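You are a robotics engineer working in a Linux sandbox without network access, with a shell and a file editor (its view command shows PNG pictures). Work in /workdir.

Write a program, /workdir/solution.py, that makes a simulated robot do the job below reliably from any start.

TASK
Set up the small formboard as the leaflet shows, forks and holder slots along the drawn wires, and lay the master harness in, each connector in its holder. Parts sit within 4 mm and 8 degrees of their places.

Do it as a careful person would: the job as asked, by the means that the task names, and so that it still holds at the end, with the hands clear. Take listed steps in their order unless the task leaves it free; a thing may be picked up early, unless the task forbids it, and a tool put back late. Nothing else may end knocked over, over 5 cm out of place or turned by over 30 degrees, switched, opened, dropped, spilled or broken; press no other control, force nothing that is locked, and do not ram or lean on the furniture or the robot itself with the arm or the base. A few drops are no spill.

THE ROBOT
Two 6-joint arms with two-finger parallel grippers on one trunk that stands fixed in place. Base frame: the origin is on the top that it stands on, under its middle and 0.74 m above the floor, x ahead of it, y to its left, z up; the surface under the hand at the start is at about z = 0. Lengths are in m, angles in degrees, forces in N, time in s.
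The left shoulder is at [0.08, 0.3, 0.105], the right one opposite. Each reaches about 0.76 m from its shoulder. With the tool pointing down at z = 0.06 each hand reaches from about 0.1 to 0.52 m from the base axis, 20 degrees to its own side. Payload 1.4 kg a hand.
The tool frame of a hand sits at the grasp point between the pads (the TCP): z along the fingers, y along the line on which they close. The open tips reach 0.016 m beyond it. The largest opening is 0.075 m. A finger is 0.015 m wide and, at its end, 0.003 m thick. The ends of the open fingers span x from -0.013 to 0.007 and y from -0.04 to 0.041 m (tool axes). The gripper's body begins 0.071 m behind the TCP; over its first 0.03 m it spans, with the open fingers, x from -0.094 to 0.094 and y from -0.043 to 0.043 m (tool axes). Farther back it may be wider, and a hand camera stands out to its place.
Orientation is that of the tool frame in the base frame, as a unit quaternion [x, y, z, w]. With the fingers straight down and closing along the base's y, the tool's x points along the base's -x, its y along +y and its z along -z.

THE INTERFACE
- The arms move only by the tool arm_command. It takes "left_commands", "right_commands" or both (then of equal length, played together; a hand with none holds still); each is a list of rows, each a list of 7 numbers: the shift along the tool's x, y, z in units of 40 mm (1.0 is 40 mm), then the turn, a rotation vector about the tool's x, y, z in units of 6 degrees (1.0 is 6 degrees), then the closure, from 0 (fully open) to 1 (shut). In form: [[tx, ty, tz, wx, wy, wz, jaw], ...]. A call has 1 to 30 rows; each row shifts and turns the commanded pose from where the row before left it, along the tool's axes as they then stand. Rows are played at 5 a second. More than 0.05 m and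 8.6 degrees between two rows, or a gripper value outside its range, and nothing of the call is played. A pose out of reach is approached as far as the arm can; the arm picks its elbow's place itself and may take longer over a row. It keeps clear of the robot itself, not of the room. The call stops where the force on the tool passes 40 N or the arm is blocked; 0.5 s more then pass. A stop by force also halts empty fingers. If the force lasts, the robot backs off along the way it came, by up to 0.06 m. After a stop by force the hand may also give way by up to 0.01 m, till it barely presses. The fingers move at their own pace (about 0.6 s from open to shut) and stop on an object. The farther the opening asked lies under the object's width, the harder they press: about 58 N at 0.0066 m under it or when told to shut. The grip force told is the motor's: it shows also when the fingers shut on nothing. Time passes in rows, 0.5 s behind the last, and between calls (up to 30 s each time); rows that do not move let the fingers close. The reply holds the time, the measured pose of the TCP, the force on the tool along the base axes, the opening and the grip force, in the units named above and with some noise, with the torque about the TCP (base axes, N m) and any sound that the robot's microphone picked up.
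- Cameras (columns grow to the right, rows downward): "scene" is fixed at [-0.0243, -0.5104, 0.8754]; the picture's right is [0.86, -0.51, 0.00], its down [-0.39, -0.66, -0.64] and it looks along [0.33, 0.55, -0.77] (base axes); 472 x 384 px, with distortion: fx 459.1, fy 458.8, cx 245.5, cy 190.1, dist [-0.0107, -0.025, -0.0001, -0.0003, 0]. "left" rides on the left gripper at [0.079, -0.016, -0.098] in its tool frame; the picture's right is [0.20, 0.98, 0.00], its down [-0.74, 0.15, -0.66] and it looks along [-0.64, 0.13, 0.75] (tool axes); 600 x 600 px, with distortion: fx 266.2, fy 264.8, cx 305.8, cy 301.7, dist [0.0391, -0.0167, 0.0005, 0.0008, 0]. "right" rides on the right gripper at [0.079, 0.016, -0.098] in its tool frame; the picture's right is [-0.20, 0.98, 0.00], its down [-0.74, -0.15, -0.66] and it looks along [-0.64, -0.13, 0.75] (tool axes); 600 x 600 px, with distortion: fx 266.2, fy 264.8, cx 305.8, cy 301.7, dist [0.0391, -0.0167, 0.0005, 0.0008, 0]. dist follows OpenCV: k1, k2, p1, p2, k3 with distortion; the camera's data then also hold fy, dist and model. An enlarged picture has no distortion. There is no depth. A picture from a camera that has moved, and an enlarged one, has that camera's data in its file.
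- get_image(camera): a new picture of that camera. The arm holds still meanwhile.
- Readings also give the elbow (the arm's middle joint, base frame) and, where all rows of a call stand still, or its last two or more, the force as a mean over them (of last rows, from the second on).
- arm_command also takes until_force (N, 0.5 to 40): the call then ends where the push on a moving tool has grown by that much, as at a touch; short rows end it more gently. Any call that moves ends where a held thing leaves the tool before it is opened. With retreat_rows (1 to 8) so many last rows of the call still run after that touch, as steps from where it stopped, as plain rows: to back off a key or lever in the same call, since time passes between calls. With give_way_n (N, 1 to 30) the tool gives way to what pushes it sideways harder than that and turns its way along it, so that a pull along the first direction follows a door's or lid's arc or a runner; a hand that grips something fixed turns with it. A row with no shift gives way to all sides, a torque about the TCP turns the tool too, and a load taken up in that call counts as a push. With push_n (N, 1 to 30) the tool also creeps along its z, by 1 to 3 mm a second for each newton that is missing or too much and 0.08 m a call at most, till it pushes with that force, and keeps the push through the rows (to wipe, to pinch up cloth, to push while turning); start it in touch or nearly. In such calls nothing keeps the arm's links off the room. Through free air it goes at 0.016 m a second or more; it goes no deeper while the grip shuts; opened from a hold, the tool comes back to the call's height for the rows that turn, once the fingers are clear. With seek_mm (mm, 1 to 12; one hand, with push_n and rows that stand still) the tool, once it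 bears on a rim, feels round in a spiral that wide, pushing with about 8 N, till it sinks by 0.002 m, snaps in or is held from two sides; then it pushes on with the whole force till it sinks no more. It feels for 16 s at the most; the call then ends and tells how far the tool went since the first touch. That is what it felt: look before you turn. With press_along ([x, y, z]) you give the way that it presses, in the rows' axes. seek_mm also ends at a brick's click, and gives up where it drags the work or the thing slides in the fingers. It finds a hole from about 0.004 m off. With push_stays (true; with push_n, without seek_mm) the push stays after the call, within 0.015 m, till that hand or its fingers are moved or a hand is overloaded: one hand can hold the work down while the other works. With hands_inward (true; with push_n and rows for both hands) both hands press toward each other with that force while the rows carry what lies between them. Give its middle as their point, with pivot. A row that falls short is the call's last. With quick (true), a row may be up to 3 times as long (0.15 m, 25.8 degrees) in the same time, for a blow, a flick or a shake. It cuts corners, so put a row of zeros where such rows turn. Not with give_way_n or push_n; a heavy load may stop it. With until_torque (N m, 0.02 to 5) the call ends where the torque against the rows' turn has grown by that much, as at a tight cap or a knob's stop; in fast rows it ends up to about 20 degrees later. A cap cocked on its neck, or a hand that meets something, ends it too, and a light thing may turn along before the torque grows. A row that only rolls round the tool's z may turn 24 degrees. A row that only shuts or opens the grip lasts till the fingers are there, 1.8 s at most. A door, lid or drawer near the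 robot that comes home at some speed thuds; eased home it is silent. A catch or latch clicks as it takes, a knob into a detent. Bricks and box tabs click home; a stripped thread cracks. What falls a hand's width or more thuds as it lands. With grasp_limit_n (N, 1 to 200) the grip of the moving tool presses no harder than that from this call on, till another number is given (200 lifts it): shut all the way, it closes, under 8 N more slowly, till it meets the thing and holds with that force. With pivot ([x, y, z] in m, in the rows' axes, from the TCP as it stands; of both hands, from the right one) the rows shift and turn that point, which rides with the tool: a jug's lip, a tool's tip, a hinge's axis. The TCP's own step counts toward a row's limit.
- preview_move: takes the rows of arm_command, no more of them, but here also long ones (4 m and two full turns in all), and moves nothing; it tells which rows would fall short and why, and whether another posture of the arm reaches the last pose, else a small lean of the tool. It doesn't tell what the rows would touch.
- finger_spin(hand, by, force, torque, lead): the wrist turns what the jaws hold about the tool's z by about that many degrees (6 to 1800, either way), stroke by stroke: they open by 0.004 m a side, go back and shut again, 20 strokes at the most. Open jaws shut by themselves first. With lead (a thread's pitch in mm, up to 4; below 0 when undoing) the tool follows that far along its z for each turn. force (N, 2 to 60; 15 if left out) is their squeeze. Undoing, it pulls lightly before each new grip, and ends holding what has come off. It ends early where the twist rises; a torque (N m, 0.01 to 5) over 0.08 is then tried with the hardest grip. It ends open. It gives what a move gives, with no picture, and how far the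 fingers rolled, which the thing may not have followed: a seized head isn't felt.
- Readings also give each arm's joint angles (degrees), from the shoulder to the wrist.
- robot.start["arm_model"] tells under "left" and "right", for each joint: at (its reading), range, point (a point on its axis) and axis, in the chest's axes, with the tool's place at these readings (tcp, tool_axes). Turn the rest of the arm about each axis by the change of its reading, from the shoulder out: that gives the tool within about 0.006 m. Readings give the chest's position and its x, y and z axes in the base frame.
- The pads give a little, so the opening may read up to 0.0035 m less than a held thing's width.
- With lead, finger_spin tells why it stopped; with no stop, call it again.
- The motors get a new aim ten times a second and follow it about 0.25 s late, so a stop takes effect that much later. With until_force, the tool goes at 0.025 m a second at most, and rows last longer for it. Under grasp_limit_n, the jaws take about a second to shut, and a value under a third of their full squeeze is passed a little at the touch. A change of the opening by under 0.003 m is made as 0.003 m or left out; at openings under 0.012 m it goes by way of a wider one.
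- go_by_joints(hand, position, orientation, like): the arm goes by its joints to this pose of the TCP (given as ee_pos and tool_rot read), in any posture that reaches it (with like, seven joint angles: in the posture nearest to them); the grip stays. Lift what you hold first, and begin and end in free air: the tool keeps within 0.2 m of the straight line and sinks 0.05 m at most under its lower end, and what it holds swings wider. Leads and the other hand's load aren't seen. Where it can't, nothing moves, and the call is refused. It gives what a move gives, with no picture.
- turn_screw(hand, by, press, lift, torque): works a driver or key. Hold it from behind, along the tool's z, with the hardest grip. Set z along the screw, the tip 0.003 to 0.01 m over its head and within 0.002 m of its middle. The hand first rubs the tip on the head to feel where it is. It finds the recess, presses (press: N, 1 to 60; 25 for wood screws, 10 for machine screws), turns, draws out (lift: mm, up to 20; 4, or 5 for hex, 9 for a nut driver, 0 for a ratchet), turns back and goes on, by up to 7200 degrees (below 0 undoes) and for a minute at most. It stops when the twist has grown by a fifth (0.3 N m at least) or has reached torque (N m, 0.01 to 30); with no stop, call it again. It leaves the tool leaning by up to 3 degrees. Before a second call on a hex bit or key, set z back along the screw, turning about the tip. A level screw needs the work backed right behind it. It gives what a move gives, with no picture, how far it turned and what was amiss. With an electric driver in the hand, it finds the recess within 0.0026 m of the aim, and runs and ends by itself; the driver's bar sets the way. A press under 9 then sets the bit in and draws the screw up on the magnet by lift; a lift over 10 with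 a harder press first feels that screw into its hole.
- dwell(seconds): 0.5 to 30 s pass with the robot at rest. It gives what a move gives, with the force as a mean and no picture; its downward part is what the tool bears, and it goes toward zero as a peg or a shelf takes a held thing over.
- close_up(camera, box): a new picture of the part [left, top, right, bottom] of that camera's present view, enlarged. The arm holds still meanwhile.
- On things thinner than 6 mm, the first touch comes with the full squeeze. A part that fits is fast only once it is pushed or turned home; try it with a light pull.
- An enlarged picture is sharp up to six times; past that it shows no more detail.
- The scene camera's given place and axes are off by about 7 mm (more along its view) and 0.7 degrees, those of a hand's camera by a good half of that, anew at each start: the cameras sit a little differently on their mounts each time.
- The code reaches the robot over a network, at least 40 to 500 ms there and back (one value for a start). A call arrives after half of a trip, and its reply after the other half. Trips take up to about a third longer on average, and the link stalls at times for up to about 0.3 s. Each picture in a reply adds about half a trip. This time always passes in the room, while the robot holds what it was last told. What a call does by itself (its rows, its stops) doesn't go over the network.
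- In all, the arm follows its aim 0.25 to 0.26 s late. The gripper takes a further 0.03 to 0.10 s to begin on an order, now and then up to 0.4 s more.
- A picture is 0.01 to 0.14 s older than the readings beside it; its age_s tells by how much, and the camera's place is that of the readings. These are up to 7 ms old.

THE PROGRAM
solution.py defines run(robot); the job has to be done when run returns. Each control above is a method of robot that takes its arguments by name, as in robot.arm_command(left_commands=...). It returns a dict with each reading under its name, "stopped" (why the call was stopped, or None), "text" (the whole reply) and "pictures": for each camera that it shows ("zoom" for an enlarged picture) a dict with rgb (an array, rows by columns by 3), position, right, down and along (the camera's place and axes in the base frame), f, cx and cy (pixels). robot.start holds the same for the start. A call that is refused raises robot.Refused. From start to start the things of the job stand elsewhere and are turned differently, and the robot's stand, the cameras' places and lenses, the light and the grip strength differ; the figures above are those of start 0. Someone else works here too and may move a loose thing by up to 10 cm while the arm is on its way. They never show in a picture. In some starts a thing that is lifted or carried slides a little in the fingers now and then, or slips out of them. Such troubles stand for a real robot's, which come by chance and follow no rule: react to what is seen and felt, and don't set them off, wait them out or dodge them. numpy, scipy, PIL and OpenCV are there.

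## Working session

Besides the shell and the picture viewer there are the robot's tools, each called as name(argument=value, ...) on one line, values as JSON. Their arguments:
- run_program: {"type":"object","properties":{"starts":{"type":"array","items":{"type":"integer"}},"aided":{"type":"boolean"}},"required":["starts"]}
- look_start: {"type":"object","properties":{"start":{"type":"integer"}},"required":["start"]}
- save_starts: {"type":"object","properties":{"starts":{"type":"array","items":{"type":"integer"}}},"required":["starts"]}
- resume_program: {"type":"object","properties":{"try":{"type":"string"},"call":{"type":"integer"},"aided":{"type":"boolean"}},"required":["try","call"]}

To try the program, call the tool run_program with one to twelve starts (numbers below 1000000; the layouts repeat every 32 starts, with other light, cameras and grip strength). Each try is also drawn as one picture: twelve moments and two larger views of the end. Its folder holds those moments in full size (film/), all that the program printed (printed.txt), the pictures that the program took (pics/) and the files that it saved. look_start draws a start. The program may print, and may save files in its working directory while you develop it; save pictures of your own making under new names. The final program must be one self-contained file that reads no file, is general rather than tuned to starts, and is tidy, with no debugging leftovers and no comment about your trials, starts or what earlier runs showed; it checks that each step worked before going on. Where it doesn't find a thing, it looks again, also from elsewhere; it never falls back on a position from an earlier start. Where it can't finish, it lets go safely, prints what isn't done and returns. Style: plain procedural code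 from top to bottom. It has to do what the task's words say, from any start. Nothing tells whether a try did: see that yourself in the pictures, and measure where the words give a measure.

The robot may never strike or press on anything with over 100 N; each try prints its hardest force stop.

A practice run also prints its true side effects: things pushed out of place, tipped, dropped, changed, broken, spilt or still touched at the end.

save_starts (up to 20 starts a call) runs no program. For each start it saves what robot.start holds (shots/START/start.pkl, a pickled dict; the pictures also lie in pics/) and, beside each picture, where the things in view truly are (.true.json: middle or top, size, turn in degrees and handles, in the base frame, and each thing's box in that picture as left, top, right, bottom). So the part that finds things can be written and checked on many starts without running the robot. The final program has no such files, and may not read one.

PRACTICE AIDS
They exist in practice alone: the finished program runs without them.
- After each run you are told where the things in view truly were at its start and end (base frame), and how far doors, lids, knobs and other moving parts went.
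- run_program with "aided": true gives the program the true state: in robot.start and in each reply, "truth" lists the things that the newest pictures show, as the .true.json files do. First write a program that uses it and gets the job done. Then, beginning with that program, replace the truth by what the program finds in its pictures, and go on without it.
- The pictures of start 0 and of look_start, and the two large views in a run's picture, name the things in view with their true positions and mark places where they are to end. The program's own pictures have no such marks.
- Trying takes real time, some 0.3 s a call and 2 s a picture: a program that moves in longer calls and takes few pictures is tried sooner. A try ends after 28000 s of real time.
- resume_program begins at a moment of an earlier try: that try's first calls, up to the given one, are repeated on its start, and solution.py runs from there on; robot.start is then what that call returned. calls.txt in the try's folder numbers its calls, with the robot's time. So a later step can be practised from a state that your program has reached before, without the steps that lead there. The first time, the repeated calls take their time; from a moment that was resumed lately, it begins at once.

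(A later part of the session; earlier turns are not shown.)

```bash
cd /workdir/dev; cat src/05_parts.py src/06_clear.py src/07_move.py
```

```text
# ---------------------------------------------------------------- the parts and the harness

def peg_piece():
    return loft((0, -4.75, 4.75, -4.75, 4.75), (2.1 - PEG_LENGTH, -4.75, 4.75, -4.75, 4.75), (-PEG_LENGTH, -3, 3, -3, 3))


def fork_pieces():
    return [bevelled(7, 11.5, 13.3)] + mirrored(loft((13.3, -7, 7, 6.5, 11.5), (34.8, -7, 7, 6.5, 11.5), (40.1, -7, 7, 10, 11.5)))


def holder_pieces():
    walls = [(10, 4), (20, 4), (25, 1.5)]
    return ([bevelled(18.5, 16.5, 10), loft(*[(z, -18.5, wall - 18.5, -16.5, 16.5) for z, wall in walls])]
            + mirrored(loft(*[(z, -14.5, 14.5, 16.5 - wall, 16.5) for z, wall in walls]))
            + mirrored(loft(*[(z, 18.5 - wall, 18.5, 7.5, 16.5) for z, wall in walls])))


def resting_turns(spins):
    """Ways that a part may rest: upright, leaning or lying (by tilt, bearing and spin), or upside down."""
    tilt, bearing, spin = grid(np.array([22, 45, 67, 90]), np.arange(0, 360, 15), np.array(spins)) * DEG
    yaws = turn(Z, np.arange(0, 180, 10 if len(spins) > 1 else 180) * DEG)
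    return np.concatenate([yaws, turn(Z, bearing) @ turn(Y, tilt) @ turn(Z, spin), yaws @ turn(X, np.pi)])


def grasp_pose(spin, tilt, along, aside, height):
    """The tool in the axes of a thing, with the middle of its pads at this place on the thing's faces."""
    return turn(Z, spin) @ shift(along, aside, height) @ turn(Y, np.pi - tilt) @ shift(z=-8 * MM)


def face_grasps(shape, spin, aside, width, is_round):
    """Grasps on two opposite faces of a part, each with a cost by how well the pads bear and the camera sees."""
    tilt, along, height = grid(np.r_[-145, -120:121:10, 145] * DEG, np.arange(-12, 13, 3) * MM,
                               np.arange(9 * MM, shape.points[:, 2].max(), (7 if is_round else 3) * MM))
    poses = grasp_pose(spin, tilt, along, aside, height)
    pad_x, pad_z = grid(np.arange(-6, 6.1, 1.5) * MM, np.arange(-9, 15.1, 1.5) * MM)
    pad, inward = carry(poses, np.column_stack([pad_x, 0 * pad_x, pad_z])), (width / 2 - 0.5 * MM) * poses[0, :3, 1]
    bearing = np.all([height_over(pad + side * inward, shape.planes[:len(shape.body)]) < 0 for side in (-1, 1)], 0)
    area = bearing.sum(1) * (6.0 if is_round else 2.25)
    off_axis = np.abs(np.sum(pad @ turn(Z, spin)[:3, 0] * bearing, 1)) / np.maximum(bearing.sum(1), 1)
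    costs = 90 / np.maximum(area, 1) + off_axis / (8 * MM) + np.abs(along) / (30 * MM) + 0.4 * (tilt / (50 * DEG)) ** 2
    costs += (tilt < -5 * DEG) * (1.5 if is_round else 0.7) + 3 * (width < THIN)
    keep = (area > 60) & (off_axis < 9 * MM) & (np.abs(along) < (4 + np.abs(tilt) / DEG / 6) * MM)
    if width < THIN:
        fingers = both_fingers(width + 2 * LEAST_GAP)
        keep[keep] = (height_over(carry(poses[keep], fingers[:, :3]), shape.planes) - fingers[:, 3]).min(1) > 2 * MM
    return [(turned @ pose, width, cost) for turned in turn(Z, np.arange(0, 360, 15 if is_round else 180) * DEG)
            for pose, cost in zip(poses[keep], costs[keep])]


def grasp_table(grasps):
    poses, widths, costs = (np.array(column) for column in zip(*grasps))
    return Record(poses=poses, widths=widths, costs=costs)


def part_kind(body, symmetry, faces, blob=None):
    """A part has its origin at its shoulder, z up its body, its peg below, and x along the wire.

    It is grasped on pairs of faces: (their heading, how far their middle lies aside, their distance).
    """
    corners = np.vstack(body) / MM
    low, high = corners.min(0), corners.max(0)
    steps = [np.linspace(a + 3, b - 3, int((b - a) / 7) + 1) for a, b in zip(low, high)]
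    balls = [(*point, 3.5) for point in grid(*steps).T] + [(0, 0, -4, 5.5), (0, 0, -9, 5.5)]
    shape, is_round = solid(body, [peg_piece()]), symmetry == 4
    grasps = [grasp for spin, aside, width in faces for grasp in face_grasps(shape, spin * DEG, aside * MM, width * MM, is_round)]
    return Record(shape=shape, symmetry=symmetry, boxes=[(low, high), ((-5, -5, -PEG_LENGTH), (5, 5, 0))],
                  balls=np.array(balls) * MM, middle=np.array([0, 0, high[2] / 2 * MM]), blob=blob or body,
                  turns=resting_turns([0] if is_round else range(0, 180, 30)), grasps=grasp_table(grasps))


# The harness has the axes of the board, with its origin on the middle line of its trunk.
TRUNK_RADIUS, BRANCH_RADIUS, SLEEVE_RADIUS, CONNECTOR_HALF = 4.5, 3.5, 6.5, np.array([13.0, 11.0, 9.0])
TUBES = [(-140, 0, 140, 0, TRUNK_RADIUS), (-70, 0, -70, 60, BRANCH_RADIUS), (60, 0, 60, 58, BRANCH_RADIUS),
         (72, 70, 135, 70, BRANCH_RADIUS), (0, 0, 0, -58, BRANCH_RADIUS), (-12, -70, -85, -70, BRANCH_RADIUS),
         (60, 59, 71, 70, BRANCH_RADIUS), (0, -59, -11, -70, BRANCH_RADIUS)]
SLEEVES = [(x - 10, 0, x + 10, 0, SLEEVE_RADIUS) for x in (-70, 0, 60)]
HARNESS_ON_TABLE, HARNESS_ON_BOARD = 9 * MM, 19 * MM


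def tube_piece(x0, y0, x1, y1, radius):
    along = shift(x0 * MM, y0 * MM) @ turn(Z, np.arctan2(y1 - y0, x1 - x0)) @ turn(Y, 90 * DEG)
    return carry(along, lathe((0, radius), (np.hypot(x1 - x0, y1 - y0), radius)))


def harness_grasps(boxes):
    """Grasps across the tubes near the middle of the harness, where the fingers clear the rest of it."""
    grasps = []
    for index, (x0, y0, x1, y1, radius) in enumerate(TUBES[:6]):
        spin, tilt, along, height = grid(np.array([0, np.pi]), np.arange(-20, 41, 10) * DEG,
                                         np.arange(8, np.hypot(x1 - x0, y1 - y0) - 7, 4) * MM, np.array([2, 4]) * MM)
        tube = shift(x0 * MM, y0 * MM) @ turn(Z, np.arctan2(y1 - y0, x1 - x0))
        tools = tube @ shift(along) @ grasp_pose(spin, tilt, 0, 0, height)
        fingers = np.vstack([both_fingers(2 * (radius + gap) * MM) for gap in (0, 4, 8)])
        rest = [box(np.eye(4), *corners) for corners in boxes[:index] + boxes[index + 1:]]
        clearance = np.concatenate([box_clearance(carry(part, fingers[:, :3]), fingers[:, 3], rest) for part in np.array_split(tools, 8)])
        lever = length(tools[:, :2, 3])
        costs = lever / 0.025 + height / (8 * MM) + (tilt / (45 * DEG)) ** 2 + 3 * MM / clearance.clip(MM)
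        keep = (clearance > 2 * MM) & (lever < 0.1)
        grasps += [(tool, 2 * radius * MM, cost) for tool, cost in zip(tools[keep], costs[keep])]
    return grasp_table(grasps)


def harness_kind():
    boxes = [((min(x0, x1) - r * (y0 != y1), min(y0, y1) - r * (x0 != x1), -r),
              (max(x0, x1) + r * (y0 != y1), max(y0, y1) + r * (x0 != x1), r)) for x0, y0, x1, y1, r in TUBES + SLEEVES]
    balls = [(*point, 0, r + 1) for x0, y0, x1, y1, r in TUBES for point in points_along((x0, y0), (x1, y1), 12)]
    connectors = []
    for _, x, y, angle in STEPS[3]:
        half = CONNECTOR_HALF[[1, 0, 2]] if angle % 180 else CONNECTOR_HALF
        boxes.append(((x, y, 0) - half, (x, y, 0) + half))
        balls += [(x + dx, y + dy, 0, 10) for dx in (-5, 5) for dy in (-5, 5)]
        connectors.append(loft(*[(z, x - half[0], x + half[0], y - half[1], y + half[1]) for z in (-half[2], half[2])]))
    shape = solid([tube_piece(*tube) for tube in TUBES + SLEEVES], connectors, 3 * MM)
    return Record(shape=shape, symmetry=1, boxes=boxes, balls=np.array(balls) * MM, middle=np.zeros(3),
                  grasps=harness_grasps(boxes))


HOLDER = part_kind(holder_pieces(), 1, [(0, 0, 33), (90, 0, 37), (0, -14.5, 4), (0, 14.5, 4)],
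                   [loft(*[(z, -18.5, 18.5, -16.5, 16.5) for z in (0, 25)])])
KINDS = {"fork": part_kind(fork_pieces(), 2, [(0, 0, 23), (90, 0, 14), (0, -9, 5), (0, 9, 5)]),
         "post": part_kind([lathe((0, 7.5), (31.5, 7.5), (39.2, 4))], 4, [(0, 0, 15)]),
         "harness": harness_kind(), **dict.fromkeys(HOLDERS, HOLDER)}


# ---------------------------------------------------------------- keeping clear

ROBOT_BOXES = [box(np.eye(4), (-50, -50, 0), (50, 50, 42)), box(np.eye(4), (-36, -36, 0), (36, 36, 90)),
               box(shift(z=0.07) @ turn(Y, -20 * DEG), (-26, -26, 0), (26, 26, 700))]
TABLE = box(np.eye(4), (-2000, -2000, -100), (2000, 2000, 0))
ROOM = [box(np.eye(4), (745, -2000, 0), (900, 2000, 900)), box(np.eye(4), (-900, -900, 0), (900, -720, 900))]
PALM_BALLS = np.array([ball for y in (-34, -11, 11, 34) for ball in ball_row((-86, y, -77), (-2, y, -77), 15, 17)]
                      + ball_row((-44, 0, -105), (-44, 0, -175), 35, 20) + [(-84, 0, -100, 24)]
                      + ball_row((-10, 0, -122), (65, 0, -117), 14, 12)) * MM
LINK_BALLS = [np.array(rows) * MM for rows in (
    ball_row((0, 0, 110), (0, 0, 264), 48, 40),
    ball_row((-30, 0, 50), (0, 0, 252), 46, 40),
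    ball_row((0, 0, 0), (0, 0, 74), 42, 40) + ball_row((-30, 0, 35), (-70, 0, 72), 46, 30))]


def hand_balls(arm):
    """The balls of a hand with its fingers shut, and how far each moves along y as they open."""
    cube = np.array(list(itertools.product((-6, 6), (-6, 6), (-20, -7)))) * MM
    camera = np.column_stack([carry(arm.mount, cube), np.full(8, 6.5 * MM)])
    balls = np.vstack([FINGER_BALLS, FINGER_BALLS * [1, -1, 1, 1], PALM_BALLS, camera])
    return balls, np.concatenate([np.repeat([0.5, -0.5], len(FINGER_BALLS)), np.zeros(len(PALM_BALLS) + 8)])


def arm_clearance(arm, joints, obstacles, opening, load=None):
    """For each posture, how far the arm and what it carries (balls) stay from the boxes and from itself."""
    links = link_poses(arm.side, joints, arm.errors)
    hand, spreading = hand_balls(arm)
    if load is not None:
        hand, spreading = np.vstack([hand, load]), np.pad(spreading, (0, len(load)))
    centres = carry(links[3], hand[:, :3]) + spreading[:, None] * (links[3][:, :3, 1] * np.reshape(opening, (-1, 1)))[:, None]
    clearance = box_clearance(centres, hand[:, 3], obstacles)
    limbs = np.concatenate([carry(link, balls[:, :3]) for link, balls in zip(links, LINK_BALLS)], -2)
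    others = [obstacle for obstacle in obstacles if getattr(obstacle, "side", None) != arm.side]
    clearance = np.minimum(clearance, box_clearance(limbs, np.vstack(LINK_BALLS)[:, 3], others))
    outer = (spreading == 0) | (np.arange(len(hand)) % 8 == 0)
    for link, (low, high) in zip(links, [((-42, -42, 0), (42, 42, 264)), ((-55, -36, 0), (30, 36, 215))]):
        own = box_clearance(carry(inverse(link), centres[:, outer]), hand[outer, 3], [box(np.eye(4), low, high)])
        clearance = np.minimum(clearance, own)
    return clearance


def base_boxes(arm):
    base = ARM_BASE[arm.side] @ shift(*arm.errors[BASE_TWIST][:2], -0.105)
    boxes = [box(base, (-39, -103, 0), (39, 103, 16)), box(base, (-52, -60, 0), (62, 60, 155))]
    for obstacle in boxes:
        obstacle.side = arm.side
    return boxes


def arm_boxes(arm, joints):
    upper, fore, wrist, tool = link_poses(arm.side, joints, arm.errors)
    return [box(upper, (-55, -55, 0), (55, 55, 315)), box(fore, (-85, -50, -40), (50, 50, 300)),
            box(wrist, (-115, -50, -40), (50, 50, 120)), box(tool, (-105, -75, -170), (15, 75, 25)),
            box(tool, (0, -40, -140), (110, 40, -85))]


def plate_boxes(job):
    return [box(pose, (-half[0], -half[1], -top), (*half, 0))
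            for pose, half, top in ((job.board, BOARD_HALF, BOARD_TOP), (job.block, BLOCK_HALF, BLOCK_TOP))
            if pose is not None]


def leaflet_boxes(job):
    """The leaflet and its stand; as long as it isn't found, all the room where it may be."""
    if job.leaflet is None:
        return [box(shift(0.48) @ turn(Y, 90 * DEG - LEAFLET_SLOPE), (0, -300, 0), (200, 600, 310))]
    half = LEAFLET_WIDTH / 2 + 3
    return [box(job.leaflet @ turn(X, LEAFLET_SLOPE), (-half, 0, -25), (half, LEAFLET_HEIGHT + 8, 3)),
            box(job.leaflet, (-half, 0, 0), (half, LEAFLET_DEPTH + 3, 7)),
            box(job.leaflet, (-half + 20, 120, 0), (half - 20, LEAFLET_DEPTH + 3, 220))]


def standing_boxes(job, arm, once_parked=False):
    """What stands tall around an arm: the leaflet and the rest of the robot."""
    other = job.arms["left" if arm.side == "right" else "right"]
    return (ROBOT_BOXES + base_boxes(arm) + base_boxes(other) + leaflet_boxes(job)
            + arm_boxes(other, PARKED[other.side] if once_parked else other.joints))


def thing_boxes(things):
    return [box(thing.pose, low, high) for thing in things for low, high in KINDS[thing.kind].boxes]


def others_than(job, thing):
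    return [other for other in job.things if other is not thing]


def obstacles_for(job, arm, thing=None):
    """All that an arm has to keep clear of while it handles a thing, with the other arm parked."""
    return [TABLE] + ROOM + standing_boxes(job, arm, True) + plate_boxes(job) + thing_boxes(others_than(job, thing))


def airspace_for(job, arm):
    """Obstacles for travel: the hand also keeps above anything that could stand on the table."""
    ceiling = 64 if arm.calibrated else 82
    tall = [thing for thing in job.things if thing.pose[2, 3] > 0.018]
    return [box(np.eye(4), (-2000, -2000, -100), (2000, 2000, ceiling))] + ROOM + standing_boxes(job, arm) + thing_boxes(tall)


# ---------------------------------------------------------------- moving

TRAVEL_MARGIN = 5 * MM


def play(job, arm, rows, **options):
    """Play rows (twists of the tool) with the arm's present opening; return why it stopped, if it did."""
    closure = float(np.clip(1 - arm.opening / FULL_OPENING, 0, 1)) if arm.load is None else 1.0
    rows = [[*(row[:3] / 0.04).tolist(), *(row[3:] / (6 * DEG)).tolist(), closure] for row in np.array(rows)]
    for first in range(0, len(rows), 30):
        job.reply = job.robot.arm_command(**{arm.side + "_commands": rows[first:first + 30]}, **options)
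        arm.joints = solve_joints(arm.side, read_tool(job.reply, arm.side), NO_ERRORS)
        if job.reply["stopped"]:
            return job.reply["stopped"]
    return None


def rows_through(arm, postures, speed):
    """Rows that lead along a dense list of postures, at a share of the top speed and with soft ends."""
    poses = tool_pose(arm.side, postures, NO_ERRORS)
    distance, angle = pose_gap(poses[:-1], poses[1:])
    effort = np.max([distance / 0.04, angle / (7 * DEG), np.abs(np.diff(postures, axis=0)).max(1) / (10 * DEG)], 0)
    progress = np.concatenate([[0], np.cumsum(effort + 1e-9)])
    count = int(np.ceil(progress[-1] / speed + 1.0))
    pace = np.cumsum(np.minimum(1, np.minimum(np.arange(count) + 1, count - np.arange(count)) / 2))
    stops = np.concatenate([[0], pace / pace[-1] * progress[-1]])
    joints = np.column_stack([np.interp(stops, progress, column) for column in postures.T])
    poses = tool_pose(arm.side, joints, NO_ERRORS)
    return list(to_twist(inverse(poses[:-1]) @ poses[1:]))


def joint_line(*postures):
    legs = [np.linspace(a, b, int(np.abs(b - a).max() / (2 * DEG)) + 2)[1:] for a, b in zip(postures, postures[1:])]
    return np.vstack([postures[0]] + legs)


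def straight_line(arm, goal, start=None):
    """The postures that take the tool straight to a pose."""
    start = tool_of(arm) if start is None else start
    twist = to_twist(inverse(start) @ goal)
    count = int(max(length(twist[:3]) / (4 * MM), length(twist[3:]) / (2 * DEG))) + 2
    return joints_for(arm, start @ from_twist(np.outer(np.linspace(0, 1, count), twist)))


def follow(job, arm, poses, speed=0.35, **options):
    """Take the tool along straight lines through poses; return why it stopped, if it did."""
    path = np.vstack([arm.joints] + [straight_line(arm, goal, start)[1:] for start, goal in zip([None, *poses], poses)])
    if joint_room(path).min() < -3 * DEG:
        return "out of reach"
    return play(job, arm, rows_through(arm, path, speed) + [np.zeros(6)], **options)


def settle(job, arm, goal, tolerance=0.7 * MM):
    """Make up for what the soft joints have left between the tool and its goal; return what is left."""
    for _ in range(3):
        distance, angle = pose_gap(tool_of(arm), goal)
        is_bearing = job.reply[arm.side + "_force"][2] > 7 and tool_of(arm)[2, 3] > goal[2, 3]
        if distance + 0.04 * angle < tolerance + 0.3 * MM or is_bearing or follow(job, arm, [goal]):
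            break
    return pose_gap(tool_of(arm), goal)[0]


def load_balls(arm):
    if arm.load is None:
        return None
    balls = KINDS[arm.load.kind].balls
    return np.column_stack([carry(arm.load.in_hand, balls[:, :3]), balls[:, 3]])


def find_path(job, arm, goal, obstacles):
    """Postures from the present one to the goal that keep clear, or come no nearer than the ends are."""
    def clearance(postures):
        return arm_clearance(arm, postures, obstacles, max(arm.opening, job.reply[arm.side + "_width"]), load_balls(arm))

    def is_free(*corners):
        path = joint_line(*corners)
        from_start, from_goal = np.abs(path - arm.joints).max(1), np.abs(path - goal).max(1)
        needed = np.minimum(TRAVEL_MARGIN, np.minimum(ends[0] + 0.03 * from_start, ends[1] + 0.03 * from_goal) - MM)
        return all(np.all(clearance(path[part]) >= needed[part]) for part in (np.s_[2::4], np.s_[:]))

    def raised(joints):
        return [np.clip(joints + np.array([0, -lift, -lift * fold, lift * (1 + fold) / 2, 0, 0]) * DEG,
                        JOINTS_LOW, JOINTS_HIGH) for lift, fold in ((8, 0), (10, 1), (22, 0), (8, 3), (40, -0.4))]

    ends = clearance(np.array([arm.joints, goal]))
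    if is_free(arm.joints, goal):
        return joint_line(arm.joints, goal)
    starts = [joints for joints in raised(arm.joints) if is_free(arm.joints, joints)] + [arm.joints]
    goals = [joints for joints in raised(goal) if is_free(joints, goal)] + [goal]
    for first, last in itertools.product(starts, goals):
        if is_free(first, last):
            return joint_line(arm.joints, first, last, goal)
    for attempt in range(300):
        first, last = starts[job.random.integers(len(starts))], goals[job.random.integers(len(goals))]
        between = (first + last) / 2 + job.random.normal(0, (15 + attempt / 6) * DEG, 6)
        between = np.clip(between, JOINTS_LOW, JOINTS_HIGH)
        if 95 * DEG < between[1:4].sum() < 235 * DEG and is_free(first, between, last):
            return joint_line(arm.joints, first, between, last, goal)
    return None


def travel(job, arm, goal, obstacles=None):
    """Go to a posture through free air; return whether the arm got there."""
    path = find_path(job, arm, goal, airspace_for(job, arm) if obstacles is None else obstacles)
    if path is None:
        return False
    stopped = play(job, arm, rows_through(arm, path, 1.0 if arm.load is None else 0.7) + [np.zeros(6)] * 2)
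    return not stopped and pose_gap(tool_of(arm), tool_of(arm, goal))[0] < 0.015


def set_opening(job, arm, opening, **options):
    arm.opening = opening
    play(job, arm, [np.zeros(6)] * 3, **options)
    return job.reply[arm.side + "_width"]


def park(job, arm):
    return np.abs(arm.joints - PARKED[arm.side]).max() < 5 * DEG or travel(job, arm, PARKED[arm.side])


def use_arm(job, arm):
    """Make room for an arm by parking the other one; return whether that worked."""
    return all(park(job, other) for other in job.arms.values() if other is not arm)


# ---------------------------------------------------------------- choosing viewpoints

def viewpoints(job, arm, point, distances=(0.16, 0.3), count=1500):
    """Free postures from which the camera sees a point clear of the fingers, with the ways to the camera."""
    draw = job.random.uniform
    rays = unit(np.column_stack([draw(-0.45, 0.45, count), draw(-0.85, -0.3, count), np.ones(count)]))
    bearing = np.arctan2(*(point - ARM_BASE[arm.side][:3, 3])[1::-1])
    tools = (turn(Z, bearing + draw(-115, 115, count) * DEG) @ turn(Y, draw(120, 205, count) * DEG)
             @ turn(X, draw(-35, 35, count) * DEG))
    aims = carry(mount_of(arm), rays * draw(*distances, count)[:, None])
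    tools[:, :3, 3] = point - np.einsum("nij,nj->ni", tools[:, :3, :3], aims)
    joints = joints_for(arm, tools)
    eyes = (tools @ mount_of(arm))[:, :3, 3]
    keep = (joint_room(joints) > 2 * DEG) & (unit(eyes - point)[:, 2] > 0.5)
    keep &= ~sight_blocked(eyes, point + 0.01 * UP, standing_boxes(job, arm))
    joints, eyes = joints[keep], eyes[keep]
    keep = arm_clearance(arm, joints, airspace_for(job, arm), arm.opening, load_balls(arm)) > TRAVEL_MARGIN + 3 * MM
    return joints[keep], eyes[keep] - point


def joint_travel(arm, joints):
    return np.abs((joints - arm.joints) * [2, 2, 2, 1, 1, 1]).max(-1)


def go_to_best(job, arm, postures, costs):
    """Travel to the cheapest posture that can be reached; return its index, or None."""
    for index in np.argsort(costs)[:4]:
        if travel(job, arm, postures[index]):
            return index
    return None
```

```bash
cd /workdir/dev; cat src/08_calibrate.py src/09_survey.py
```

```text
# ---------------------------------------------------------------- calibrating on the board

MARKED = ("red", "orange", "yellow", "green", "fork")
FLAT = [0, 1, 5]
VIEW_NOISE = spread(0.4 * MM, 0.1 * DEG)


def plate_view(picture, obstacles=()):
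    """A picture made ready for fitting the board or the block, with all that stands before them left out."""
    hidden = gripper_mask(picture, 3 * MM if picture.arm.calibrated else 8 * MM)
    return edge_view(picture, -np.log(balanced(picture).min(2) + 25), hidden, obstacles)


def colour_blobs(picture):
    """The kinds and the middle pixels of the patches that have the colour of a mark."""
    in_sight = ~gripper_mask(picture, 5 * MM)
    kinds, middles = [], []
    for kind in MARKED:
        mask = (in_sight & (colour_signal(picture, kind) > 0.4)).astype(np.uint8)
        for contour in cv2.findContours(mask, cv2.RETR_EXTERNAL, cv2.CHAIN_APPROX_SIMPLE)[0]:
            moments = cv2.moments(cv2.convexHull(contour))
            if moments["m00"] > 60:
                kinds.append(kind)
                middles.append((moments["m10"] / moments["m00"], moments["m01"] / moments["m00"]))
    return np.array(kinds), np.array(middles)


def board_guesses(picture):
    """Poses of the board that put its marks on patches of their colours, the best first."""
    kinds, pixels = colour_blobs(picture)
    if len(kinds) < 4:
        return []
    marks = np.array([(x, y, 0) for kind, x, y, _ in PLACES if kind in MARKED]) * MM
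    same = np.array([kinds == place[0] for place in PLACES if place[0] in MARKED])
    spots = point_at_height(picture, pixels, BOARD_TOP * MM)
    poses = []
    for turned in turn(Z, np.arange(0, 360, 5) * DEG):
        poses += [shift(*(spots[blob] - carry_point(turned, marks[mark]))) @ turned for mark, blob in np.argwhere(same)]
    poses = np.array(poses)
    gaps = np.where(same, length(carry(poses, marks)[:, :, None] - spots), 1).min(2)
    poses = poses[np.argsort(-np.exp(-(gaps / 0.018) ** 2).sum(1))[:25]]
    to_camera, stiffness, rated = inverse(camera_of(picture)), np.linalg.inv(spread(0.02, 5 * DEG)), []
    nudges = from_twist(np.vstack([np.zeros(6), 1e-5 * np.eye(6)]))
    for first in poses:
        pose = first
        for scale in (30, 20, 12, 8, 5):
            seen = project(picture, carry(to_camera @ pose @ nudges, marks))
            distance = np.where(same, length(seen[0][:, None] - pixels), 1e4)
            miss = (pixels[distance.argmin(1)] - seen[0]).ravel()
            weight = np.exp(-(distance.min(1) / scale) ** 2)
            jacobian = (seen[1:] - seen[0]).reshape(6, -1).T / 1e-5
            weighted = jacobian.T * np.repeat(weight, 2) / 4
            pull = weighted @ miss + stiffness @ to_twist(inverse(pose) @ first)
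            pose = pose @ from_twist(np.linalg.solve(weighted @ jacobian + stiffness, pull))
        rated.append((weight.sum(), pose))
    return [pose for score, pose in sorted(rated, key=lambda pair: -pair[0])[:3] if score > 3]


def find_board(picture):
    """Fit the board in a picture without relying on where it is thought to be."""
    view = plate_view(picture)
    for guess in board_guesses(picture):
        fit = fit_shape([view], BOARD, guess, spread(0.02, 5 * DEG), (12, 9, 7, 5, 4, 3, 2, 2))
        if fit.match > 0.82 and fit.count > 150:
            return fit
    return None


def bare_colours(job, picture):
    """The colours that a picture shows on the bare parts of the board."""
    bare = np.array([(x, y, 0) for x in range(-170, 171, 10) for y in (-25, 22, 100)]) * MM
    pixels = project(picture, carry(inverse(camera_of(picture)) @ job.board, bare))
    colours = sample(np.where(gripper_mask(picture, 8 * MM)[..., None], np.nan, picture.rgb).astype(np.float32),
                     pixels[None], np.nan)[0]
    return colours[np.isfinite(colours).all(1)]


def add_sighting(job, picture, plate, fit):
    """Keep how a camera saw the board or the block, for calibration."""
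    local = inverse(camera_of(picture)) @ fit.pose
    to_plate = twist_map(inverse(local) @ shift(z=0.15))
    covariance = np.linalg.inv(fit.information / 4 + np.linalg.inv(spread(0.05, 10 * DEG)))
    covariance = covariance + to_plate @ VIEW_NOISE @ to_plate.T
    job.sightings.append(Record(arm=picture.arm, joints=picture.joints, plate=plate, from_plate=inverse(local),
                                whiten=np.linalg.inv(np.linalg.cholesky(covariance))))


def camera_jacobian(arm, joints):
    """How the camera's pose, in its own axes, changes with each of the arm's errors."""
    errors = arm.errors + np.vstack([NO_ERRORS, 1e-6 * np.eye(len(NO_ERRORS))])
    cameras = tool_pose(arm.side, joints[:, None], errors) @ arm.mount @ from_twist(errors[:, CAMERA_TWIST])
    return cameras[:, 0], np.swapaxes(to_twist(inverse(cameras[:, :1]) @ cameras[:, 1:]), 1, 2) / 1e-6


def calibrate(job):
    """Find the errors of both arms and the poses of the board and the block that best explain all sightings."""
    count = len(NO_ERRORS)
    spans = {"left": np.s_[:count], "right": np.s_[count:2 * count], "board": np.s_[-6:-3], "block": np.s_[-3:]}
    stiffness = 1 / np.concatenate([ERROR_SIZES, ERROR_SIZES, np.ones(6)]) ** 2
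    for _ in range(4):
        normal = np.diag(stiffness)
        pull = -stiffness * np.concatenate([job.arms["left"].errors, job.arms["right"].errors, np.zeros(6)])
        for arm in job.arms.values():
            sightings = [sighting for sighting in job.sightings if sighting.arm is arm]
            if not sightings:
                continue
            cameras, slopes = camera_jacobian(arm, np.array([sighting.joints for sighting in sightings]))
            for sighting, camera, slope in zip(sightings, cameras, slopes):
                local = inverse(camera) @ getattr(job, sighting.plate)
                miss = sighting.whiten @ to_twist(sighting.from_plate @ local)
                jacobian = np.zeros((6, len(stiffness)))
                jacobian[:, spans[arm.side]] = -sighting.whiten @ twist_map(inverse(local)) @ slope
                jacobian[:, spans[sighting.plate]] = sighting.whiten[:, FLAT]
                sighting.miss = length(miss)
                weight = 1 / np.sqrt(1 + miss @ miss / 16)
                normal += weight * jacobian.T @ jacobian
                pull -= weight * jacobian.T @ miss
        step = np.linalg.solve(normal, pull)
        for side, arm in job.arms.items():
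            arm.errors = arm.errors + step[spans[side]]
            arm.doubt = np.linalg.inv(normal)[spans[side], spans[side]]
        for plate in ("board", "block"):
            if getattr(job, plate) is not None:
                x, y, angle = step[spans[plate]]
                setattr(job, plate, getattr(job, plate) @ shift(x, y) @ turn(Z, angle))


def laid_flat(pose, height):
    return shift(pose[0, 3], pose[1, 3], height) @ turn(Z, heading(pose))


def calibrate_arm(job, arm):
    """Look at the board from the postures that tell most about the arm; return whether that worked."""
    use_arm(job, arm)
    colours = []
    for attempt in range(24):
        spot = [0.33, job.random.uniform(-0.1, 0.3), 0] if job.board is None else carry_point(
            job.board, [job.random.uniform(-0.15, 0.15), job.random.uniform(-0.05, 0.05), 0])
        postures, _ = viewpoints(job, arm, np.array(spot), (0.14, 0.32) if colours else (0.25, 0.34), 800)
        if len(postures) == 0:
            continue
        slopes = camera_jacobian(arm, postures)[1]
        news = np.linalg.slogdet(VIEW_NOISE + slopes @ arm.doubt @ np.swapaxes(slopes, 1, 2))[1]
        if go_to_best(job, arm, postures, 0.3 * joint_travel(arm, postures) - news) is None:
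            continue
        picture = take_picture(job, arm)
        fit = find_board(picture)
        if fit is None:
            continue
        if job.board is None:
            job.board = laid_flat(fit.pose, BOARD_TOP * MM)
        add_sighting(job, picture, "board", fit)
        calibrate(job)
        job.pictures.append(picture)
        colours.append(bare_colours(job, picture))
        if len(colours) == 10:
            break
    arm.calibrated = len(colours) >= 6
    if arm.calibrated:
        arm.gain = CREAM / np.median(np.vstack(colours), 0)
    return arm.calibrated


# ---------------------------------------------------------------- surveying the table

TABLE_X, TABLE_Y = (-0.04, 0.70), (-0.56, 0.82)
MAP_STEP = 4 * MM
MAP_X, MAP_Y = np.arange(*TABLE_X, MAP_STEP), np.arange(*TABLE_Y, MAP_STEP)


def map_points(height):
    return np.dstack(np.broadcast_arrays(MAP_X[:, None], MAP_Y, height))


def screens(job, picture):
    """The boxes that hide the table in a picture: the robot as it stood, and the leaflet once found."""
    boxes = ROBOT_BOXES + ([] if job.leaflet is None else leaflet_boxes(job))
    for side, arm in job.arms.items():
        boxes = boxes + base_boxes(arm) + arm_boxes(arm, picture.postures[side])[:3 if arm is picture.arm else 5]
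    return boxes


def seen_pixels(job, picture, points, obstacles=()):
    """The pixels of points, and which of them the picture shows from near enough and steeply enough."""
    camera = camera_of(picture)
    local = carry(inverse(camera), points)
    pixels = project(picture, local)
    depth = depth_map(picture, screens(job, picture) + list(obstacles)) * ~gripper_mask(picture, 4 * MM)
    shown = (0.02 < local[..., 2]) & (local[..., 2] < sample(depth, pixels))
    return pixels, shown & (length(local) < 0.55) & (camera[2, 3] - points[..., 2] > 0.45 * length(local))


def survey(job, arm, around=None):
    """Take pictures till the arm's half of the table, or its part around a point, has been seen from three sides."""
    def worth(ways):
        """How much a look along these ways adds to what has been seen of each spot."""
        news = np.min([np.ones(ways.shape[:-1])] + [np.where(shown, length(unit(ways) - way) / 0.35, 1)
                                                    for way, shown in looks], 0)
        return news * ramp(length(ways), 0.47, -0.16) * ramp(unit(ways)[..., 2], 0.55, 0.2)

    def count_in(picture):
        ways, shown = camera_of(picture)[:3, 3] - spots, seen_pixels(job, picture, spots, plate_boxes(job))[1]
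        need[:] = np.maximum(need - shown * worth(ways), 0)
        looks.append((unit(ways), shown))

    spots = map_points(0.027)[4::8, 4::8].reshape(-1, 3)
    if around is None:
        spots = spots[(spots[:, 1] > 0) == (arm.side == "left")]
    else:
        spots = spots[length((spots - around)[:, :2]) < 0.17]
    need, looks = np.where((spots[:, 1] > 0.33) & (around is None), 1.5, 3.0), []
    for picture in job.pictures:
        count_in(picture)
    use_arm(job, arm)
    aims = spots[job.random.permutation(len(spots))[:60]]
    postures = np.vstack([arm.joints] + [viewpoints(job, arm, aim, (0.22, 0.36), 150)[0] for aim in aims])
    postures = postures[job.random.permutation(len(postures))[:500]]
    cameras = tool_of(arm, postures) @ mount_of(arm)
    local, eyes = carry(inverse(cameras), spots), cameras[:, None, :3, 3]
    in_view = (np.abs(local[..., 0]) < local[..., 2]) & (np.abs(local[..., 1] / local[..., 2] + 0.6) < 0.45)
    in_view &= ~sight_blocked(eyes, spots, ROBOT_BOXES + base_boxes(arm) + leaflet_boxes(job) * (job.leaflet is not None))
    for _ in range(14):
        gains = (in_view * np.minimum(worth(eyes - spots), need)).sum(1)
        if gains.max() < 12:
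            break
        index = go_to_best(job, arm, postures, -gains / (3 + joint_travel(arm, postures)))
        if index is not None:
            job.pictures.append(take_picture(job, arm))
            count_in(job.pictures[-1])
            need[in_view[index] & ~looks[-1][1]] /= 2


def table_map(job, height):
    """Seen from above: 1 where the pictures show bare table, -1 where they show white or grey."""
    total, count = 0, 0.5
    for picture in job.pictures:
        pixels, shown = seen_pixels(job, picture, map_points(height))
        signal = colour_signal(picture, "table") - colour_signal(picture, "pale")
        total, count = total + shown * sample(signal, pixels), count + shown
    return (total / count).astype(np.float32)


def map_values(chart, poses, points):
    spots = (carry(poses, np.array(points) * MM)[..., :2] - [MAP_X[0], MAP_Y[0]]) / MAP_STEP
    return np.concatenate([sample(chart, part[..., ::-1]) for part in np.array_split(spots, len(spots) // 20000 + 1)])


def best_pictures(job, shape, pose):
    """The wide pictures that show most of a shape."""
    points = carry(pose, shape.points[::len(shape.points) // 100 + 1])[None]
    return sorted(job.pictures, key=lambda picture: -seen_pixels(job, picture, points)[1].sum())[:14]


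def fit_outline(job, shape, pose, freedom, inside):
    """Refine a pose on the wide pictures; None unless they show the shape."""
    views = [edge_view(picture, colour_signal(picture, inside), gripper_mask(picture, 3 * MM),
                       screens(job, picture) + plate_boxes(job)) for picture in best_pictures(job, shape, pose)]
    fit = fit_shape(views, shape, pose, freedom, (8, 5, 3, 2), noise=spread(MM, 0.1 * DEG))
    return fit.pose if fit.match > 0.35 and fit.count > 200 else None


def find_block(job):
    """Look for the grey fixture block; the job can be done without it, if less easily."""
    chart = table_map(job, BLOCK_TOP * MM)
    on_board = np.abs(carry(inverse(job.board), map_points(0.0))[..., :2]) < np.multiply(BOARD_HALF, MM) + 0.005
    chart[on_board.all(-1)] = 1
    x, y, angle = grid(np.arange(0.15, 0.56, 0.006), np.arange(-0.5, 0.6, 0.006), np.arange(-90, 90, 5) * DEG)
    poses = shift(x, y, BLOCK_TOP * MM) @ turn(Z, angle)
    poses = poses[map_values(chart, poses, [(u, v, 0) for u in (-110, 110) for v in (-60, 60)]).max(1) < 0]
    if len(poses) == 0:
        return
    rim = np.array([(u, v, 0) for u in np.linspace(-1, 1, 9) for v in np.linspace(-1, 1, 9) if max(abs(u), abs(v)) == 1])
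    inside, outside = (map_values(chart, poses, rim * (np.add((*BLOCK_HALF, 0), gap))).mean(1) for gap in (-6, 9))
    freedom = spread([6 * MM, 6 * MM, 1e-5], [1e-5, 1e-5, 2 * DEG])
    job.block = fit_outline(job, BLOCK, poses[np.argmax(outside - inside)], freedom, "pale")
    for picture in job.pictures if job.block is not None else []:
        fit = fit_shape([plate_view(picture, screens(job, picture))], BLOCK, job.block, spread(3 * MM, DEG), (4, 3, 2))
        if fit.match > 0.75 and fit.count > 150:
            add_sighting(job, picture, "block", fit)
    calibrate(job)


def find_leaflet(job):
    """Find the foot of the leaflet, which stands behind the board."""
    chart = table_map(job, 0.003)
    x, y, angle = grid(np.arange(0.15, 0.3, 0.004), np.arange(-0.2, 0.2, 0.005), np.arange(-16, 17, 2) * DEG)
    poses = laid_flat(job.board, 0.0) @ shift(y, x) @ turn(Z, angle)
    half = LEAFLET_WIDTH / 2
    along = np.linspace(8 - half, half - 8, 16)
    inside = map_values(chart, poses, [(u, 8, 0) for u in along]).mean(1)
    outside = map_values(chart, poses, [(u, -6, 0) for u in along]).mean(1)
    beside = map_values(chart, poses, [(u, 8, 0) for u in (-half - 12, half + 12)]).mean(1)
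    lean = turn(X, LEAFLET_SLOPE)
    freedom = twist_map(inverse(lean)) @ spread([8 * MM, 6 * MM, 1e-5], [1e-5, 1e-5, 2 * DEG]) @ twist_map(inverse(lean)).T
    face = fit_outline(job, LEAFLET, poses[np.argmax(outside + beside / 3 - inside)] @ lean, freedom, "table")
    job.leaflet = None if face is None else laid_flat(face, 0.0)


def on_plate(points, pose, half, margin=0.0):
    if pose is None:
        return np.zeros(np.shape(points)[:-1], bool)
    return np.all(np.abs(carry(inverse(pose), points)[..., :2]) < np.multiply(half, MM) + margin, -1)


def find_table(job):
    """Mark on the map how far the table reaches."""
    bare = cv2.morphologyEx((table_map(job, 0.0) > 0.5).astype(np.uint8), cv2.MORPH_OPEN, np.ones((5, 5), np.uint8))
    job.table = np.zeros(bare.shape, np.uint8)
    if bare.any():
        cv2.fillConvexPoly(job.table, cv2.convexHull(cv2.findNonZero(bare)), 1)


def colour_votes(job, kinds, heights):
    """For each kind, height and spot of the map: the share of the pictures that show its colour there."""
    points = np.array([map_points(height) for height in heights], np.float32)
    hits, counts = np.zeros((2, len(kinds)) + points.shape[:-1], np.float32)
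    for picture in job.pictures:
        pixels, shown = seen_pixels(job, picture, points, plate_boxes(job))
        to_camera = inverse(camera_of(picture))
        for index, kind in enumerate(kinds):
            known = outline(picture, to_camera @ job.board, mark_pieces(kind), 2)
            if kind in ("white", "harness"):
                known |= grown(depth_map(picture, screens(job, picture)) < 9, 3)
            for thing in job.things:
                if thing.kind in (kind, "harness") or (thing.kind, kind) == ("yellow", "post"):
                    known |= outline(picture, to_camera @ thing.pose, KINDS[thing.kind].shape.pieces, 3)
            counted = shown * sample(np.float32(~known), pixels)
            hits[index] += counted * sample(colour_signal(picture, kind), pixels)
            counts[index] += counted
    return points, hits / (counts + 0.8) * job.table


def colour_spots(job, kinds):
    """For each kind, the points at which the pictures agree on its colour, the surest first."""
    points, votes = colour_votes(job, kinds, np.array([7, 20, 31, 42, 56]) * MM)
    spots = {}
    for kind, layers in zip(kinds, votes):
        blur = 1.6 if kind in HOLDERS else 0.7
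        layers, spots[kind] = np.array([cv2.GaussianBlur(layer, (0, 0), blur) for layer in layers]), []
        while layers.max() > 0.25 and len(spots[kind]) < 14:
            near = length(points - points[np.unravel_index(layers.argmax(), layers.shape)]) < 0.027
            weights = np.maximum(layers[near] - 0.6 * layers.max(), 0)
            spots[kind].append(Record(point=weights @ points[near] / weights.sum(), votes=layers.max()))
            layers[length((points - spots[kind][-1].point)[..., :2]) < 0.025] = 0
            layers[near] = 0
    return spots


def harness_guess(job):
    """The pose of the harness that best covers the black in the pictures, however it may be tilted."""
    heights, points = np.arange(9, 82, 6) * MM, KINDS["harness"].balls[:, :3]
    layers = np.array([cv2.GaussianBlur(layer, (0, 0), 0.8) - cv2.GaussianBlur(layer, (0, 0), 5)
                       for layer in colour_votes(job, ["harness"], heights)[1][0]])
    chart, rated = layers.max(0), []
    for turned in turn(Z, np.arange(0, 360, 2) * DEG):
        stencil = np.zeros((101, 101), np.float32)
        np.add.at(stencil, tuple(np.round(carry(turned, points)[:, :2].T / MAP_STEP).astype(int) + 50), 1)
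        _, score, _, (column, row) = cv2.minMaxLoc(cv2.filter2D(chart, -1, stencil, borderType=cv2.BORDER_CONSTANT))
        rated.append((score, shift(MAP_X[row], MAP_Y[column]) @ turned))
    z, roll, pitch = grid(np.arange(9, 76, 3) * MM, np.arange(-24, 25, 4) * DEG, np.arange(-14, 15, 2) * DEG)
    poses = np.concatenate([flat @ shift(z=z) @ turn(X, roll) @ turn(Y, pitch)
                            for _, flat in sorted(rated, key=lambda pair: -pair[0])[:6]])
    cells = (carry(poses, points) - [MAP_X[0], MAP_Y[0], heights[0]]) / [MAP_STEP, MAP_STEP, heights[1] - heights[0]]
    return poses[map_coordinates(layers, np.moveaxis(cells[..., [2, 0, 1]] + [0.01, 0, 0], -1, 0), order=1).sum(1).argmax()]
```

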